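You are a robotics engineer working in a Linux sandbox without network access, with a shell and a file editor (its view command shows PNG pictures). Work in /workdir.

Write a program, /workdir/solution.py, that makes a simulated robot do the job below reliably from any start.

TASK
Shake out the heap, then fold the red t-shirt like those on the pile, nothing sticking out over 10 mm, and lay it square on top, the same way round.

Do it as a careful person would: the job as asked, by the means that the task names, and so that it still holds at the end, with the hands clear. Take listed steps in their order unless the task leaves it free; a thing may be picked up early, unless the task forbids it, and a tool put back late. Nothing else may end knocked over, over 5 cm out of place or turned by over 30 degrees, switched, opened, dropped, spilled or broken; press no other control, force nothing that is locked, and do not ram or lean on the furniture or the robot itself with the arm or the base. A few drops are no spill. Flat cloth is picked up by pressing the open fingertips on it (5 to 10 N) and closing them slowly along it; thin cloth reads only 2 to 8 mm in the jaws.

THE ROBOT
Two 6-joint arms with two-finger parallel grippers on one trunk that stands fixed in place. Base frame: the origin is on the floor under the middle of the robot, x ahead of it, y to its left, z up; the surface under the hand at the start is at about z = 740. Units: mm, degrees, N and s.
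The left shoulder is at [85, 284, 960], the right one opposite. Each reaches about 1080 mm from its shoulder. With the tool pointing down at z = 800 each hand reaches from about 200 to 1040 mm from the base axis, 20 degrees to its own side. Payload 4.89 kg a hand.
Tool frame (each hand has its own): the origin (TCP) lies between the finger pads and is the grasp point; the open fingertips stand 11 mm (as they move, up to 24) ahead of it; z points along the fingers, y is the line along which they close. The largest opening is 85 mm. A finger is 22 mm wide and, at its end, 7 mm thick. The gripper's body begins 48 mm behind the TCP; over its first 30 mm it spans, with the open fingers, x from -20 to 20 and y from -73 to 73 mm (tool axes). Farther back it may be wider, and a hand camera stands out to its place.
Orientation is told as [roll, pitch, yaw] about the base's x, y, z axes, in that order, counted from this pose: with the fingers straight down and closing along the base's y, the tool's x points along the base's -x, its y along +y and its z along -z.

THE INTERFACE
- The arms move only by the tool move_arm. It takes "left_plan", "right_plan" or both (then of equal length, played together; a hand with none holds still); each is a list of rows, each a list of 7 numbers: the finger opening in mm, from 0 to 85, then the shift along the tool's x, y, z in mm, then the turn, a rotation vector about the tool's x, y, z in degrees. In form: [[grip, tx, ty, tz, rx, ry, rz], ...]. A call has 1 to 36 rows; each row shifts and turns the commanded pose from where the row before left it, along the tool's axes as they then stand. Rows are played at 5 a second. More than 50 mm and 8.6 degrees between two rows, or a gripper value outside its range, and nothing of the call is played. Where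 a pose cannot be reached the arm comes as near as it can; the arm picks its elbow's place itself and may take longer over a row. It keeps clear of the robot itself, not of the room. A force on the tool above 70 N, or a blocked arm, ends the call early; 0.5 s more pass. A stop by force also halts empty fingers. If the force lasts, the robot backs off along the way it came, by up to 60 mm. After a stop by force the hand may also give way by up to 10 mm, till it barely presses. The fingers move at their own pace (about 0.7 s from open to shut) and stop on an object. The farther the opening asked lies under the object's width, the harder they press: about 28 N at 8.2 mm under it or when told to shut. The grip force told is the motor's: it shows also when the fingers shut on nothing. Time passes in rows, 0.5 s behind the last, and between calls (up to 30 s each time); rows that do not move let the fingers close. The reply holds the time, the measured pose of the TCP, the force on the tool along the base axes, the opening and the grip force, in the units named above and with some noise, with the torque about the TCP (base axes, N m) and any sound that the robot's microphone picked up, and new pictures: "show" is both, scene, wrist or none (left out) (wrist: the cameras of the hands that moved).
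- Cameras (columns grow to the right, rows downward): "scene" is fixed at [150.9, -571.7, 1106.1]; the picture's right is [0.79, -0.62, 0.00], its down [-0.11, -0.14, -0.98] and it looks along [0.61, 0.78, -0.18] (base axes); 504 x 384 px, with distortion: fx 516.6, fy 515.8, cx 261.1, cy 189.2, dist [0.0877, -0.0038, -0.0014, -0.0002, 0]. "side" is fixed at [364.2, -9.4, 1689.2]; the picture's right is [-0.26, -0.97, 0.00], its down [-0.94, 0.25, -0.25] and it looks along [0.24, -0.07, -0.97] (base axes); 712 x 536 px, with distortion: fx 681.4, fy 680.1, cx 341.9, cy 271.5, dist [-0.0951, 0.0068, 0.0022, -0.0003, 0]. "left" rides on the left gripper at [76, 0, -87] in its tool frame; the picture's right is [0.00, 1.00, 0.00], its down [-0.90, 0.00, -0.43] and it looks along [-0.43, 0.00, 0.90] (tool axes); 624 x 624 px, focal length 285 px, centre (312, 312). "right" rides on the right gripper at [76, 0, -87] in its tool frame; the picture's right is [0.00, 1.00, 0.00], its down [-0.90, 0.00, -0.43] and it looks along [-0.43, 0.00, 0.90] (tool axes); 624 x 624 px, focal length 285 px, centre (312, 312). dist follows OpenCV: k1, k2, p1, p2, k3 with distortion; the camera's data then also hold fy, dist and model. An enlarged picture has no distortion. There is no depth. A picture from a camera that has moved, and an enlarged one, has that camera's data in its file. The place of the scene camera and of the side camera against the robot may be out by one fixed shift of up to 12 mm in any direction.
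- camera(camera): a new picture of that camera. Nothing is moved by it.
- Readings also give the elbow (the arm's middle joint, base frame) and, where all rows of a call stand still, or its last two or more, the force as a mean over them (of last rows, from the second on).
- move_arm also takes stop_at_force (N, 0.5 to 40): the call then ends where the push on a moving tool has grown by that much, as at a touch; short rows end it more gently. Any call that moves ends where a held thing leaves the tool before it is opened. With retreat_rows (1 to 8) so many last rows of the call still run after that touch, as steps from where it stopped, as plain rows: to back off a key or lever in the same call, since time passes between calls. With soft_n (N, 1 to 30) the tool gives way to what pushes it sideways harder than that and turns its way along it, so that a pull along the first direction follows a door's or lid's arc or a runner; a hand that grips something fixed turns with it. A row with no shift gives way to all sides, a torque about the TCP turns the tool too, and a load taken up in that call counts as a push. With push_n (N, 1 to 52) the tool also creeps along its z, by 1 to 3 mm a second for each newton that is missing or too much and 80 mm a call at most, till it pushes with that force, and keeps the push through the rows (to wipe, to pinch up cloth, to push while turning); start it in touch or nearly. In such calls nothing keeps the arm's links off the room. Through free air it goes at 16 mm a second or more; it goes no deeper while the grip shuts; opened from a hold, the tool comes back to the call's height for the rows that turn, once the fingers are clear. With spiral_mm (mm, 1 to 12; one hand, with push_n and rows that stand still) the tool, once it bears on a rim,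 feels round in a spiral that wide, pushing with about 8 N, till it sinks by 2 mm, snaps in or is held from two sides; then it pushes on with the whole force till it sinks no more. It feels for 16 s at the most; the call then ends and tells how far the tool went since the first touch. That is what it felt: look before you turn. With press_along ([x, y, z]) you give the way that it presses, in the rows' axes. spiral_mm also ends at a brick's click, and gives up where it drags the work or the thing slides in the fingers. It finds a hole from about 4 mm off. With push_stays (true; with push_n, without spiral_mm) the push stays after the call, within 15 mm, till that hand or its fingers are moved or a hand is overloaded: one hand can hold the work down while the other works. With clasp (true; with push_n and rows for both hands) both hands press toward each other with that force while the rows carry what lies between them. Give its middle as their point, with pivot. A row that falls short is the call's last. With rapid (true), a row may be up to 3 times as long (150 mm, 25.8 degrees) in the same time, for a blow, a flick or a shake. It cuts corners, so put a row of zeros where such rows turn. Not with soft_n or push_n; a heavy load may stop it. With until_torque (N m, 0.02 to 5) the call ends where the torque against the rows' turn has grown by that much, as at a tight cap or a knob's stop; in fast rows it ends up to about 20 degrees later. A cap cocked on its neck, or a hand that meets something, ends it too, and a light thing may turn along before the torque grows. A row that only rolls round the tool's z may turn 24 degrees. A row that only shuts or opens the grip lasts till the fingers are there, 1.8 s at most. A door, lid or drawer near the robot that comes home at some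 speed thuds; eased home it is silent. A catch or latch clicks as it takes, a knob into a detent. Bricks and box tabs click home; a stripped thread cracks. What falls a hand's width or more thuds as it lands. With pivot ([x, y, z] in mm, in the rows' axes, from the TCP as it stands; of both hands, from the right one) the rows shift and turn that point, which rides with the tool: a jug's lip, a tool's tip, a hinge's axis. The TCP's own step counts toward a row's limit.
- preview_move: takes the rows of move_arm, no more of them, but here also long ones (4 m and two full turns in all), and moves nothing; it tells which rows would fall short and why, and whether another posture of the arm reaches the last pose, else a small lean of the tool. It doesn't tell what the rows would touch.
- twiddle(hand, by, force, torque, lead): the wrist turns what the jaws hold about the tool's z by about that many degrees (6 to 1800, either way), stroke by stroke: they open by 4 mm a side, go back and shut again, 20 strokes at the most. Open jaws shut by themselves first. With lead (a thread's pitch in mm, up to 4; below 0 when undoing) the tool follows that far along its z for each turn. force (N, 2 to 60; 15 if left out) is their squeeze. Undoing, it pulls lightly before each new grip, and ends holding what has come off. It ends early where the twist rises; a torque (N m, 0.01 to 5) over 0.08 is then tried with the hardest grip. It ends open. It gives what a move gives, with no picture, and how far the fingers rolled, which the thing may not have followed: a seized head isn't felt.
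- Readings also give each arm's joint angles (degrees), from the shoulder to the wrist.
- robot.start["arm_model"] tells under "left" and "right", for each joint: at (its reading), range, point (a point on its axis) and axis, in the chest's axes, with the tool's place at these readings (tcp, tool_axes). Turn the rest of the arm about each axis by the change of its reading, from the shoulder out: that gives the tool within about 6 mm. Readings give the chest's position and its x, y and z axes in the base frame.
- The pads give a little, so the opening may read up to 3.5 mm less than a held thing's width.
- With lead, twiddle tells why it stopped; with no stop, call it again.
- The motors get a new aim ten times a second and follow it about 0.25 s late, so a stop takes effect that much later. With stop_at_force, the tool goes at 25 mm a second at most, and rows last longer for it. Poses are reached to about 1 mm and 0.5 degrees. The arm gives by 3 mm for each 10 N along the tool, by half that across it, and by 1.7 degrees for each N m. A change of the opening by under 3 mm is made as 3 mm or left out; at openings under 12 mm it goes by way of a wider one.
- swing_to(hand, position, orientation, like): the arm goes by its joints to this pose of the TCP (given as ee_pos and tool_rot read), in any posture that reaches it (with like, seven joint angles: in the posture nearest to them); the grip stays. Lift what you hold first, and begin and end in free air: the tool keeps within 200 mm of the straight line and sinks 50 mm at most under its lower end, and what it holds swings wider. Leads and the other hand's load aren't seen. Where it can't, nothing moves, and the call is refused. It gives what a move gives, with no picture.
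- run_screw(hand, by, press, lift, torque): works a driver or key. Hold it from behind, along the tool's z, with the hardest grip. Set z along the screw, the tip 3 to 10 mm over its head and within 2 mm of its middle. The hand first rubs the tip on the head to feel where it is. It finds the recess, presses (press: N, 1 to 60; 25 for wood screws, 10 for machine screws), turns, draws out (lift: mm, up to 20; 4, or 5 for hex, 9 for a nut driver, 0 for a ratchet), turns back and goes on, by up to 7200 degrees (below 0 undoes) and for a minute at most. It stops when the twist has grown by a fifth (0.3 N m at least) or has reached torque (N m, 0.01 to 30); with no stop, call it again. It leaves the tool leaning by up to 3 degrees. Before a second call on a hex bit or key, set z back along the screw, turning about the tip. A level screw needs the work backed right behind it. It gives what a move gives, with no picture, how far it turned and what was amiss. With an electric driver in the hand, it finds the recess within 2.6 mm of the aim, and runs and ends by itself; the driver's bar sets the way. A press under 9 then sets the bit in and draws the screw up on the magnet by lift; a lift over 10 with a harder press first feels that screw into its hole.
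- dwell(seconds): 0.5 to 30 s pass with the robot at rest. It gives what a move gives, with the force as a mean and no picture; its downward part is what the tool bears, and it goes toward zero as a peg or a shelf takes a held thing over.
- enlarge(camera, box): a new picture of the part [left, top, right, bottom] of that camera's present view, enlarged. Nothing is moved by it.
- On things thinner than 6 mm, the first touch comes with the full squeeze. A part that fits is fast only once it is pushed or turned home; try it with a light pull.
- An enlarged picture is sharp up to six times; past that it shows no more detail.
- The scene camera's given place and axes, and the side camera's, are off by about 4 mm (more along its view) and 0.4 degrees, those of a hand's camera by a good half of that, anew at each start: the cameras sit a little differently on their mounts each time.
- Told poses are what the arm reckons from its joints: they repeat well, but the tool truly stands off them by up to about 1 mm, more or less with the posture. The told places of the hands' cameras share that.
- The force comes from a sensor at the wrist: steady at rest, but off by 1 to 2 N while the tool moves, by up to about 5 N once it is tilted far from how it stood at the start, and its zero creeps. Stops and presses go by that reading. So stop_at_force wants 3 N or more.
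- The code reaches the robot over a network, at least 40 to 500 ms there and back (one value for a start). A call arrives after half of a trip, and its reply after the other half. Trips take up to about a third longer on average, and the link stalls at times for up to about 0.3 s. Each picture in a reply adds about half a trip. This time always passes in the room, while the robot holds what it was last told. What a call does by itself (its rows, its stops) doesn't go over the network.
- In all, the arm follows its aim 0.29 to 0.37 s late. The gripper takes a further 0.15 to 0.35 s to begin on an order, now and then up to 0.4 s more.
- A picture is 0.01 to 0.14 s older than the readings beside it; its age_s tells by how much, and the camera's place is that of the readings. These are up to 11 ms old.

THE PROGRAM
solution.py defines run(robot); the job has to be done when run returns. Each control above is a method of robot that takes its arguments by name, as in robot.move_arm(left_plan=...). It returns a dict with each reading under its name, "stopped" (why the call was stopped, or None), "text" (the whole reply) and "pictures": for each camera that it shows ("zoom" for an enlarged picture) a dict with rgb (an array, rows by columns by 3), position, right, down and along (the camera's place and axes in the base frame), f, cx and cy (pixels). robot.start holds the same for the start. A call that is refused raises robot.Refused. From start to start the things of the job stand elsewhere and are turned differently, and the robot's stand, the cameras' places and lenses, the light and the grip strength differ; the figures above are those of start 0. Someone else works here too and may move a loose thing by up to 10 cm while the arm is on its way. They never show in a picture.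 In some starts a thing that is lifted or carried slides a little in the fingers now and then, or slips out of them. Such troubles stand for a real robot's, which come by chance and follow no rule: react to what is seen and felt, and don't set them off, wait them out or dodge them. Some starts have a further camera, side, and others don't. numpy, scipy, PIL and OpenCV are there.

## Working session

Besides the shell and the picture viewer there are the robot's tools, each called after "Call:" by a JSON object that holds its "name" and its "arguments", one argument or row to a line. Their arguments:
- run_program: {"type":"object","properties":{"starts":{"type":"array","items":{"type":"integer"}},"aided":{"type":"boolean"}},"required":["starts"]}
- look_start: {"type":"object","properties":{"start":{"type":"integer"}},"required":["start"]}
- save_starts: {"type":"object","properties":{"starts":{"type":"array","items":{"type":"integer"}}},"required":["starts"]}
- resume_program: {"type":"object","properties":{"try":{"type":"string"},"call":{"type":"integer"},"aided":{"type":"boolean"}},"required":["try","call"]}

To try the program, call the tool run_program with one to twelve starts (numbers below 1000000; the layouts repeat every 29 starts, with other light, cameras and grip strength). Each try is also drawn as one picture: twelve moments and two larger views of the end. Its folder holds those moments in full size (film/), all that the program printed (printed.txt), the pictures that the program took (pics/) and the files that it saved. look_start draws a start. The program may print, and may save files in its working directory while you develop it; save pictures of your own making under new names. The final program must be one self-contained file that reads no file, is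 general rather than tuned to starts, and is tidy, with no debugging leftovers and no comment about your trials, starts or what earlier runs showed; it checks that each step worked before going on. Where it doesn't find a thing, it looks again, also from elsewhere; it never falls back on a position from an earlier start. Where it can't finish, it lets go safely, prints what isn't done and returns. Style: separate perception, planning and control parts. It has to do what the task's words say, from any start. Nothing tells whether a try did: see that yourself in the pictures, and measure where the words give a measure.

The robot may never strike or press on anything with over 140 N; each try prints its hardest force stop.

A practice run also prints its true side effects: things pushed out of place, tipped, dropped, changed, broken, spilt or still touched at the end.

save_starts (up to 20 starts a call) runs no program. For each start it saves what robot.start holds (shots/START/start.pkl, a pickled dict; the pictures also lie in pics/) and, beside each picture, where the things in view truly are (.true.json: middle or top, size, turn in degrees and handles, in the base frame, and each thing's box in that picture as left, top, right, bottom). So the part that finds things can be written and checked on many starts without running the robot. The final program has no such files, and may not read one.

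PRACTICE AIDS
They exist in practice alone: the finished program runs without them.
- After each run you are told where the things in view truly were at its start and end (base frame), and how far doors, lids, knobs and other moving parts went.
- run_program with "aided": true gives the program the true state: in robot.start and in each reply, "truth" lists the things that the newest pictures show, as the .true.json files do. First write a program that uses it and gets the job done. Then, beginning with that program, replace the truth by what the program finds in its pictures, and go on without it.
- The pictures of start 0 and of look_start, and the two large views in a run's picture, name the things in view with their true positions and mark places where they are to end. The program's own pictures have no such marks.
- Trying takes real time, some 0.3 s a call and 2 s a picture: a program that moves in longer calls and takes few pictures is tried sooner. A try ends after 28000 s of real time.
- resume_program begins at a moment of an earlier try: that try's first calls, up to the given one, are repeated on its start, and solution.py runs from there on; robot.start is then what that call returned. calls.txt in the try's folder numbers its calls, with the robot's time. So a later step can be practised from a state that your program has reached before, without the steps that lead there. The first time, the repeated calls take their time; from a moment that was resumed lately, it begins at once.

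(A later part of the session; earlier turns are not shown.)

```bash
cd /workdir; cat src/d_control.py src/e_task.py; cat dev/devlog.py dev/e10.py dev/mk.sh dev/load.py dev/mont.py
```

```text
# ======================================================================================
# Control
# ======================================================================================

EMPTY_JAWS = 1.0


class Mishap(Exception):
    """A step didn't go as planned."""


class Missed(Mishap):
    """The cloth wasn't taken; it still lies as it did, though perhaps elsewhere."""


class Hands:
    """Moves the two hands along poses and keeps their latest readings."""

    def __init__(self, robot):
        self.robot, self.reading = robot, robot.start
        self.grip = {hand: 85.0 for hand in HANDS}
        self.slipped = False

    def pose(self, hand):
        axes = Rotation.from_euler("xyz", self.reading[hand + "_tool_rot"], degrees=True).as_matrix() @ POINTING_DOWN
        tip = np.array(self.reading[hand + "_ee_pos"], float) + FINGERTIP * axes[:, 2]
        back = -axes[:, 2]
        lean = unit(back[:2]) * np.degrees(np.arccos(np.clip(back[2], -1, 1)))
        yaw = heading(Rotation.from_rotvec([lean[1], -lean[0], 0], degrees=True).apply(-axes[:, 0]))
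        bearing = arm_heading(hand, tip + TOOL_LENGTH * back)
        return Pose(tip, bearing + wrap(yaw - bearing), lean, self.grip[hand])

    @staticmethod
    def row(start, goal):
        axes = start.axes()
        turn = Rotation.from_matrix(axes.T @ goal.axes()).as_rotvec(degrees=True)
        return [float(value) for value in (goal.grip, *(axes.T @ (goal.tcp() - start.tcp())), *turn)]

    def split(self, keys, step):
        """Steps through the key poses, short enough for one row each; the hands keep in time."""
        here = {hand: self.pose(hand) for hand in keys}
        paths = {hand: [] for hand in keys}
        for k in range(max(len(poses) for poses in keys.values())):
            goal = {hand: poses[min(k, len(poses) - 1)] for hand, poses in keys.items()}
            rows = np.array([self.row(here[hand], goal[hand]) for hand in keys])
            turn = max(abs(goal[hand].yaw - here[hand].yaw) for hand in keys)
            count = int(np.ceil(max(0.5, np.linalg.norm(rows[:, 1:4], axis=1).max() / step,
                                    np.linalg.norm(rows[:, 4:], axis=1).max() / 8, turn / 8)))
            for hand in keys:
                paths[hand] += [here[hand].blend(goal[hand], (n + 1) / count) for n in range(count)]
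            here = goal
        return paths

    def play(self, paths, **options):
        """Play one pose a row.  A slip is noted and the path is finished; other stops raise Mishap."""
        while paths:
            part = {hand: path[:36] for hand, path in paths.items()}
            plans = {hand + "_plan": [self.row(a, b) for a, b in zip([self.pose(hand)] + path, path)]
                     for hand, path in part.items()}
            try:
                self.reading = self.robot.move_arm(**plans, **options)
            except self.robot.Refused as refusal:
                raise Mishap(f"a move was refused ({refusal})") from refusal
            self.grip.update({hand: path[-1].grip for hand, path in part.items()})
            misses = np.max([[length(self.pose(hand).tip - pose.tip) for pose in path]
                             for hand, path in part.items()], axis=0)
            stop, done = self.reading["stopped"], len(misses)
            if stop and "left the tool" in stop:
                self.slipped, done = True, int(misses.argmin()) + 1
            elif stop:
                raise Mishap(stop)
            elif "push_n" not in options and misses[-1] > 20:
                raise Mishap("a hand fell short of its goal")
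            paths = {hand: path[done:] for hand, path in paths.items() if path[done:]}
            if stop and paths:
                paths = self.split(paths, 49.0)

    def move(self, keys, step=46.0, rest=0, **options):
        paths = self.split(keys, step)
        paths = self.split({hand: [within_reach(hand, pose, spare=4.0) for pose in path]
                            for hand, path in paths.items()}, 49.0)
        self.play({hand: path + path[-1:] * rest for hand, path in paths.items()}, **options)

    def least_gap(self, keys):
        paths = self.split(keys, 46.0)
        count = len(next(iter(paths.values())))
        return min(Posture("left", paths["left"][k] if "left" in paths else self.pose("left")).gap(
            Posture("right", paths["right"][k] if "right" in paths else self.pose("right"))) for k in range(count))

    def travel(self, goals, then=None, **options):
        """Bring the empty hands to their goals, above the things on the table and past each other."""
        def raised(pose, z):
            return pose.but(tip=at(pose.tip, max(pose.tip[2], z)))

        start = {hand: raised(self.pose(hand), TABLE + 110) for hand in HANDS}
        goals = {hand: goals.get(hand) or Pose(at((480, 400 * SIDE[hand]), TABLE + 380), grip=85.0) for hand in HANDS}
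        apart = {hand: start[hand].blend(goals[hand], 0.5).shifted([0, 130 * SIDE[hand], 60]) for hand in HANDS}
        routes = [{hand: [start[hand], goals[hand]] for hand in HANDS},
                  {hand: [start[hand], raised(apart[hand], TABLE + 300), goals[hand]] for hand in HANDS}]
        routes += [{first: [start[first], goals[first], goals[first]],
                    other(first): [start[other(first)], start[other(first)], goals[other(first)]]} for first in HANDS]
        route = max(routes, key=lambda keys: min(self.least_gap(keys), 20))
        self.move({hand: route[hand] + (then or {}).get(hand, []) for hand in HANDS}, **options)

    def photo(self, hand):
        neighbour = Posture(other(hand), self.pose(other(hand)))
        return Photo(self.reading["pictures"][hand], neighbour, self.grip[hand] > 80)

    def photos(self, goals):
        self.travel(goals, rest=1, show="wrist")
        return [self.photo(hand) for hand in HANDS]

    def hover(self, poses):
        """Stand above the places of a pinch; returns what each hand sees from there."""
        self.travel({hand: pose.shifted(80 * UP) for hand, pose in poses.items()}, rest=1, show="wrist")
        return {hand: self.photo(hand) for hand in poses}

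    def pinch(self, poses, force=7.0):
        """Press the open fingertips on the cloth and shut them."""
        def touching(pose):
            axes = pose.axes()
            return pose.shifted(UP * (11 * abs(axes[2, 0]) + pose.grip / 2 * abs(axes[2, 1])))

        self.slipped = False
        self.move({hand: [touching(pose).shifted(18 * UP), touching(pose)] for hand, pose in poses.items()})
        for rows in (4, 10):
            self.play({hand: [self.pose(hand)] * rows for hand in poses}, push_n=force)
            if all(self.reading[hand + "_force"][2] > force / 2 for hand in poses):
                break
        self.play({hand: [self.pose(hand).but(grip=0.0)] for hand in poses})
        if any(self.reading[hand + "_width"] < EMPTY_JAWS for hand in poses):
            self.release(poses)
            raise Missed("the fingers shut on nothing")

    def release(self, hands, opening=26.0):
        """Open a little, slip the fingers out along their length and rise."""
        keys = {}
        for hand in hands:
            pose = self.pose(hand).but(grip=opening)
            out = pose.shifted(-30 * pose.axes()[:, 2])
            keys[hand] = [pose, out, out.shifted(50 * UP)]
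        self.move(keys, step=30)

    def shake(self, hands, direction):
        beats = [(45, 30), (45, 30), (-45, 0), (-45, 0), (45, 30), (45, 30), (0, 0), (0, 0)]
        self.play({hand: [within_reach(hand, self.pose(hand).shifted(at(along * direction, up)), spare=4.0)
                          for along, up in beats] for hand in hands}, rapid=True)

    def carry(self, plan, step, opening=26.0):
        """Pinch at the first pose of each hand, follow the others and let go."""
        self.pinch({hand: poses[0] for hand, poses in plan.items()})
        self.move({hand: poses[1:] for hand, poses in plan.items()}, step)
        self.release(plan, opening)

    def spread(self, plan, direction):
        """Pinch, lift, shake, draw the cloth out over the table and let go."""
        self.pinch({hand: poses[0] for hand, poses in plan.items()})
        self.move({hand: poses[1:4] for hand, poses in plan.items()})
        if not self.slipped:
            self.shake(plan, direction)
        self.move({hand: poses[4:] for hand, poses in plan.items()}, 42)
        self.release(plan)

    def set_down(self, place):
        """Lay whatever the hands hold on the table round a free place, and let go."""
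        poses = {hand: self.pose(hand) for hand in HANDS if self.grip[hand] == 0}
        if not poses:
            return
        middle = np.mean([pose.tip for pose in poses.values()], axis=0)
        if middle[2] > TABLE + 70:
            self.move({hand: [pose.shifted(at(place, middle[2]) - middle).but(lean=(0.0, 0.0)),
                              pose.shifted(at(place, TABLE + 50) - middle).but(lean=(0.0, 0.0))]
                       for hand, pose in poses.items()}, 35)
        self.release(poses)


# ======================================================================================
# Task
# ======================================================================================

VANTAGES = [(560, 220, 1140, 14), (640, 200, 1140, 0), (720, 220, 1120, -14),
            (560, 480, 1160, 0), (760, 450, 1140, -10), (450, 150, 1200, 0)]
TIME_LIMIT = 1200.0


class Job:
    """The steps of the job, each checked by a fresh look at the shirt."""

    def __init__(self, robot):
        self.hands = Hands(robot)
        self.room = self.pile = self.cloth = None
        self.doubted = False

    def survey(self):
        """Look over the table until the shirt and the pile are found; returns the shirt's place."""
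        photos = []
        for x, y, z, lean in VANTAGES:
            photos += self.hands.photos({hand: Pose(at((x, y * SIDE[hand]), z), 0.0, (lean, 0.0), 85.0)
                                         for hand in HANDS})
            if len(photos) < 6:
                continue
            shirt, pile = spot_shirt(photos), spot_pile(photos)
            if shirt is not None and (pile or self.pile):
                self.room = Room(bare_table(photos, shirt))
                if pile:
                    self.measure_pile(pile[0])
                return shirt
        raise Mishap("the red t-shirt or the pile isn't to be seen")

    def measure_pile(self, place):
        for height in (330, 420, 500):
            photos = self.hands.photos({hand: lookout(hand, place, height) for hand in HANDS})
            pile, spotted = find_pile(photos), spot_pile(photos)
            if pile:
                self.pile = pile
                return
            place = spotted[0] if spotted else place
        raise Mishap("the pile can't be measured")

    def look(self, place, height=480, z=TABLE + 4):
        """See the whole shirt, looking elsewhere if it isn't at the place."""
        for _ in range(4):
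            photos = self.hands.photos({hand: lookout(hand, place, height) for hand in HANDS})
            middle = spot_shirt(photos)
            if middle is None:
                place = self.survey()
                continue
            self.cloth = Cloth(photos, middle, z)
            if self.cloth.whole:
                self.room = self.room.updated(photos, middle)
                return self.cloth
            place, height = self.cloth.middle, min(height + 70, 560)
        raise Mishap("the whole shirt doesn't come into view")

    def approach(self, plan):
        """Go above the holds and make sure that the shirt still lies there."""
        photos = self.hands.hover({hand: poses[0] for hand, poses in plan.items()})
        moved = any(has_moved(self.cloth, photo, plan[hand][0].tip[:2]) for hand, photo in photos.items())
        self.doubted = moved and not self.doubted
        if self.doubted:
            raise Missed("the shirt lies elsewhere now")

    def spread(self, candidates):
        """Do the first of these rounds that the arms can; returns where the shirt was laid."""
        for spread in candidates:
            planned = plan_spread(self.room, spread)
            if planned:
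                plan, site = planned
                self.approach(plan)
                self.hands.spread(plan, site.u)
                self.look(site.world((-spread.drop / 2, 0)))
                return site
        return None

    def carry(self, tracks, step, opening=26.0):
        plan, margin = assign(tracks)
        if margin < 0:
            raise Mishap("the hands can't get at the shirt there")
        self.approach(plan)
        self.hands.carry(plan, step, opening)

    def shake_out(self):
        """Spread the shirt until it lies flat on its face, its collar toward the robot."""
        drawn, singles, hems, yokes = None, 0, 0, 0
        while self.hands.reading["t"] < TIME_LIMIT:
            cloth = self.cloth
            try:
                fit, hem = Fit(cloth), find_hem(cloth)
                if hems and fit.lies_flat() and cloth.print is None and abs(fit.frame.angle) < 45:
                    return fit.frame
                if hem and hems < 2 and cloth.print is None and self.spread([hem_spread(cloth, hem[1])]):
                    drawn, singles, hems = None, 0, hems + 1
                    continue
                holds = heap_holds(cloth)
                sleeves = sleeve_holds(fit) if drawn is None and fit.shows_yoke() else None
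                if sleeves:
                    if yokes < 1 and self.spread([pair_spread(sleeves)]):
                        singles, hems, yokes = 0, 0, yokes + 1
                        continue
                    holds.insert(0, sleeves[0])
                if drawn is not None:
                    (first, _), (second, sleeve) = end_hold(cloth, drawn), end_hold(cloth, -drawn)
                    if (sleeve or singles > 1) and self.spread([pair_spread((first, second))]):
                        drawn, singles, hems = None, 0, 0
                        continue
                    holds.insert(0, second)
                site = self.spread(single_spread(hold) for hold in holds)
                if site is None:
                    raise Mishap("the hands can't get at the shirt")
                drawn, singles, hems, yokes = site.u, singles + 1, 0, 0
            except Missed:
                self.look(cloth.middle)
        raise Mishap("the shirt doesn't come to lie flat")

    def fold_sides(self, frame):
        for side in (1, -1):
            frame = centre_on_collar(self.cloth, frame)
            self.carry(side_fold_tracks(self.cloth, frame, side, self.pile.width / 2 + 2), 25, 22)
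            self.look(frame.world((190, 0)), 450)
        return centre_on_collar(self.cloth, frame)

    def fold_in_half(self, frame):
        self.carry(half_fold_tracks(self.cloth, frame), 35, 26)
        self.measure_pile(self.pile.frame.origin)
        self.look(frame.world((290, 0)), 330, TABLE + 14)

    def stack(self, frame):
        packet, size = square_up(self.cloth.outline, self.cloth.normals, frame.angle)
        self.carry(transfer_tracks(self.cloth, packet, size, self.pile), 35, 34)
        self.look(self.pile.frame.origin, 330, self.pile.top + 8)

    def do(self):
        self.look(self.survey(), 330)
        frame = self.shake_out()
        frame = self.fold_sides(frame)
        self.fold_in_half(frame)
        self.stack(frame)


def run(robot):
    Job(robot).do()


import time
def log(*a):
    with open('log.txt','a') as f: print(*a,file=f)
_T=[time.time()]; _N=[0]; SHOWN=[None]
def _wrap(cls,name):
    def deco(f):
        old=getattr(cls,name); setattr(cls,name,lambda self,*a,**k:f(old,self,*a,**k))
    return deco
@_wrap(Hands,'play')
def _(old,s,paths,**o):
    if SHOWN[0] and 'show' not in o and any(p[-1].grip==0 for p in paths.values()): o['show']=SHOWN[0]
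    try: old(s,paths,**o)
    except Mishap as m: log('  MISHAP',m); raise
    finally:
        r=s.reading
        log('  move',len(next(iter(paths.values()))),*[k for k in o if k!='show'],'t',r['t'],'real %.0f'%(time.time()-_T[0]),'SLIPPED' if s.slipped else '',*['%s %s %d %s e%.0f w%s %s'%(h[0],s.pose(h).tip.round().astype(int).tolist(),round(s.pose(h).yaw),np.round(s.pose(h).lean).astype(int).tolist(),length(s.pose(h).tip-v[-1].tip),r[h+'_width'],r[h+'_force']) for h,v in paths.items()]); _T[0]=time.time()
        tr=r.get('truth')
        for t in ((tr['things'] if isinstance(tr,dict) else tr) if tr else []):
            if 'red' in t['name'] and 'shirt' in t['name']: log('  TRUE',{k:t[k] for k in ('centre','own_corners','neck','lies_open','top_z')})
def dump(name,cloth,marks=(),polys=(),new=True):
    photos=cloth.photos; half=270 if cloth.area>45000 or np.ptp(cloth.outline,axis=0).max()>300 else 180
    g=Grid(cloth.middle-half,cloth.middle+half,half/270); rgb,seen=photos[0].rectify(g,cloth.z); b,s2=photos[-1].rectify(g,cloth.z)
    first=(seen&~s2)|(seen&(g.xy[...,1]>cloth.middle[1]))
    im=np.ascontiguousarray(np.clip(np.where(first[...,None],rgb,b)[::-1,::-1,::-1]*200,0,255).astype('u1'))
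    px=lambda P:np.round((539-(np.asarray(P,float)-g.low)/g.step)[...,::-1]).astype('i4')
    for P in polys: cv2.polylines(im,[px(P)],True,(255,0,0),1,cv2.LINE_AA)
    for P in marks: cv2.circle(im,tuple(int(c) for c in px(P)),4,(0,160,0),-1)
    _N[0]+=new; cv2.putText(im,'%s %s'%(name,cloth.middle.round()),(4,530),0,0.6,(160,0,160),1); cv2.imwrite('v%02d.png'%_N[0],im)
@_wrap(Job,'look')
def _(old,s,*a,**k):
    c=old(s,*a,**k); dump('t%.0f'%s.hands.reading['t'],c,polys=[s.pile.corners()] if s.pile else []); log('LOOK',_N[0],'area',c.area,'print',c.print); return c
@_wrap(Job,'approach')
def _(old,s,plan):
    dump('t%.0f'%s.hands.reading['t'],s.cloth,[p[k].tip[:2] for p in plan.values() for k in ((0,) if p[3].tip[2]>1000 else (0,-1))],[s.pile.corners()],False)
    try: old(s,plan)
    except Missed as m: log('MISSED',m); raise
@_wrap(Job,'measure_pile')
def _(old,s,*a):
    old(s,*a); p=s.pile; log('PILE',p.frame.origin.round(),round(p.frame.angle,1),round(p.length),round(p.width),round(p.top))
_ps=plan_spread
def plan_spread(room,sp):
    r=_ps(room,sp); log('SPREAD',len(sp.holds),'opposed' if sp.opposed else '',r and (list(r[0]),r[1])); return r
SHOWN[0]='scene'; TIME_LIMIT=135
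@_wrap(Job,'fold_sides')
def _(old,s,frame):
    y=s.pile.frame.origin[1]
    VARIANT.update(min([(-205,dict(lean=35)),(-135,dict(lean=55)),(-255,dict(lean=55,edge=True)),(-187,dict(lean=45,hinge=180))],key=lambda k:abs(k[0]-y))[1]); log(VARIANT)
    f=old(s,frame); P=f.local(s.cloth.outline)
    for sd in (1,-1): log('WIDTH',[int((sd*P[abs(P[:,0]-u)<4,1]).max()) for u in (28,45,70,100,130,160,200,240,280,320,360)],P[:,0].max().round())
    s.hands.robot.camera(camera='scene'); return f
@_wrap(Job,'stack')
def _(old,s,frame):
    log('PACKET',square_up(s.cloth.outline,s.cloth.normals,frame.angle)); old(s,frame); P=s.pile.frame.local(s.cloth.outline); log('FINAL',P.min(0).round(),P.max(0).round()); s.hands.robot.camera(camera='scene')
#!/bin/bash
cd /workdir; cat src/[a-z]_*.py dev/devlog.py "$@" > solution.py; python3 -c "import ast;ast.parse(open('solution.py').read())"
import glob,json,cv2,numpy as np,sys
src=''.join(open(f).read() for f in sorted(glob.glob('/workdir/src/[a-z]_*.py')))
import types; S=types.ModuleType('S'); sys.modules['S']=S; exec(compile(src,'S','exec'),S.__dict__)
def log(*a): print(*a)
S.log=log
def pic(path):
    p=json.load(open(path.replace('.png','.json'))); p['rgb']=cv2.imread(path)[...,::-1].copy(); return p
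def photo(path):
    p=pic(path); ph=S.Photo(p)
    if 'zoom' in path:
        ph.clear[:]=1; ph.clear[ph.rgb.max(-1)<0.3]=0; ph.clear[:2]=ph.clear[-2:]=0; ph.clear[:,:2]=ph.clear[:,-2:]=0
    return ph
def truth(s):
    T={}
    for f in glob.glob(f'/workdir/shots/{s%29}/pics/*.true.json'):
        for t in json.load(open(f))['things']: T[t['name']]=t
    return T
def show(rgb): return np.ascontiguousarray(np.clip(rgb[::-1,::-1,::-1]*200,0,255).astype('u1'))
def px(grid,P):
    c=(np.asarray(P,float)-grid.low)/grid.step; n=np.array(grid.xy.shape[:2])-1; return np.round((n-c)[...,::-1]).astype('i4')
def tile(ims,cols,out,size=None):
    if size: ims=[cv2.resize(i,None,fx=size/max(i.shape),fy=size/max(i.shape),interpolation=cv2.INTER_AREA) for i in ims]
    h=max(i.shape[0] for i in ims); w=max(i.shape[1] for i in ims); rows=(len(ims)+cols-1)//cols; M=np.zeros((rows*h,cols*w,3),'u1')
    for k,im in enumerate(ims): M[k//cols*h:k//cols*h+im.shape[0],k%cols*w:k%cols*w+im.shape[1]]=im
    cv2.imwrite(out,M)
def looks(run):
    """pairs of pictures taken with open jaws from lookouts, in order"""
    out=[]
    for f in sorted(glob.glob(f'/workdir/runs/{run}/pics/*_left.json')):
        g=f.replace('_left','_right')
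        try: a,b=json.load(open(f)),json.load(open(g))
        except FileNotFoundError: continue
        if abs(a['position'][2]-b['position'][2])<3 and a['position'][2]>1050 and abs(a['position'][1]-b['position'][1])<300: out.append([f[:-5]+'.png',g[:-5]+'.png'])
    return out
def cloth_of(pair,z=744):
    ph=[photo(f) for f in pair]; return S.Cloth(ph,S.spot_shirt(ph),z)
import sys,cv2,numpy as np,os
out,cols,size=sys.argv[1],int(sys.argv[2]),int(sys.argv[3]); ims=[]
fs=[f for f in sys.argv[4:] if os.path.exists(f)]; many=len({f.split('/')[1] for f in fs})>1
for f in fs:
    im=cv2.imread(f); k=size/max(im.shape[:2]); im=cv2.resize(im,None,fx=k,fy=k,interpolation=cv2.INTER_AREA if k<1 else cv2.INTER_CUBIC)
    cv2.putText(im,(f.split('/')[1].replace('start','')+' ' if many else '')+os.path.basename(f)[:-4],(3,14),0,0.5,(255,0,255),1); ims.append(im)
h=max(i.shape[0] for i in ims); w=max(i.shape[1] for i in ims); M=np.zeros(((len(ims)+cols-1)//cols*h,min(cols,len(ims))*w,3),'u1')
for k,im in enumerate(ims): M[k//cols*h:k//cols*h+im.shape[0],k%cols*w:k%cols*w+im.shape[1]]=im
cv2.imwrite(out,M)
```

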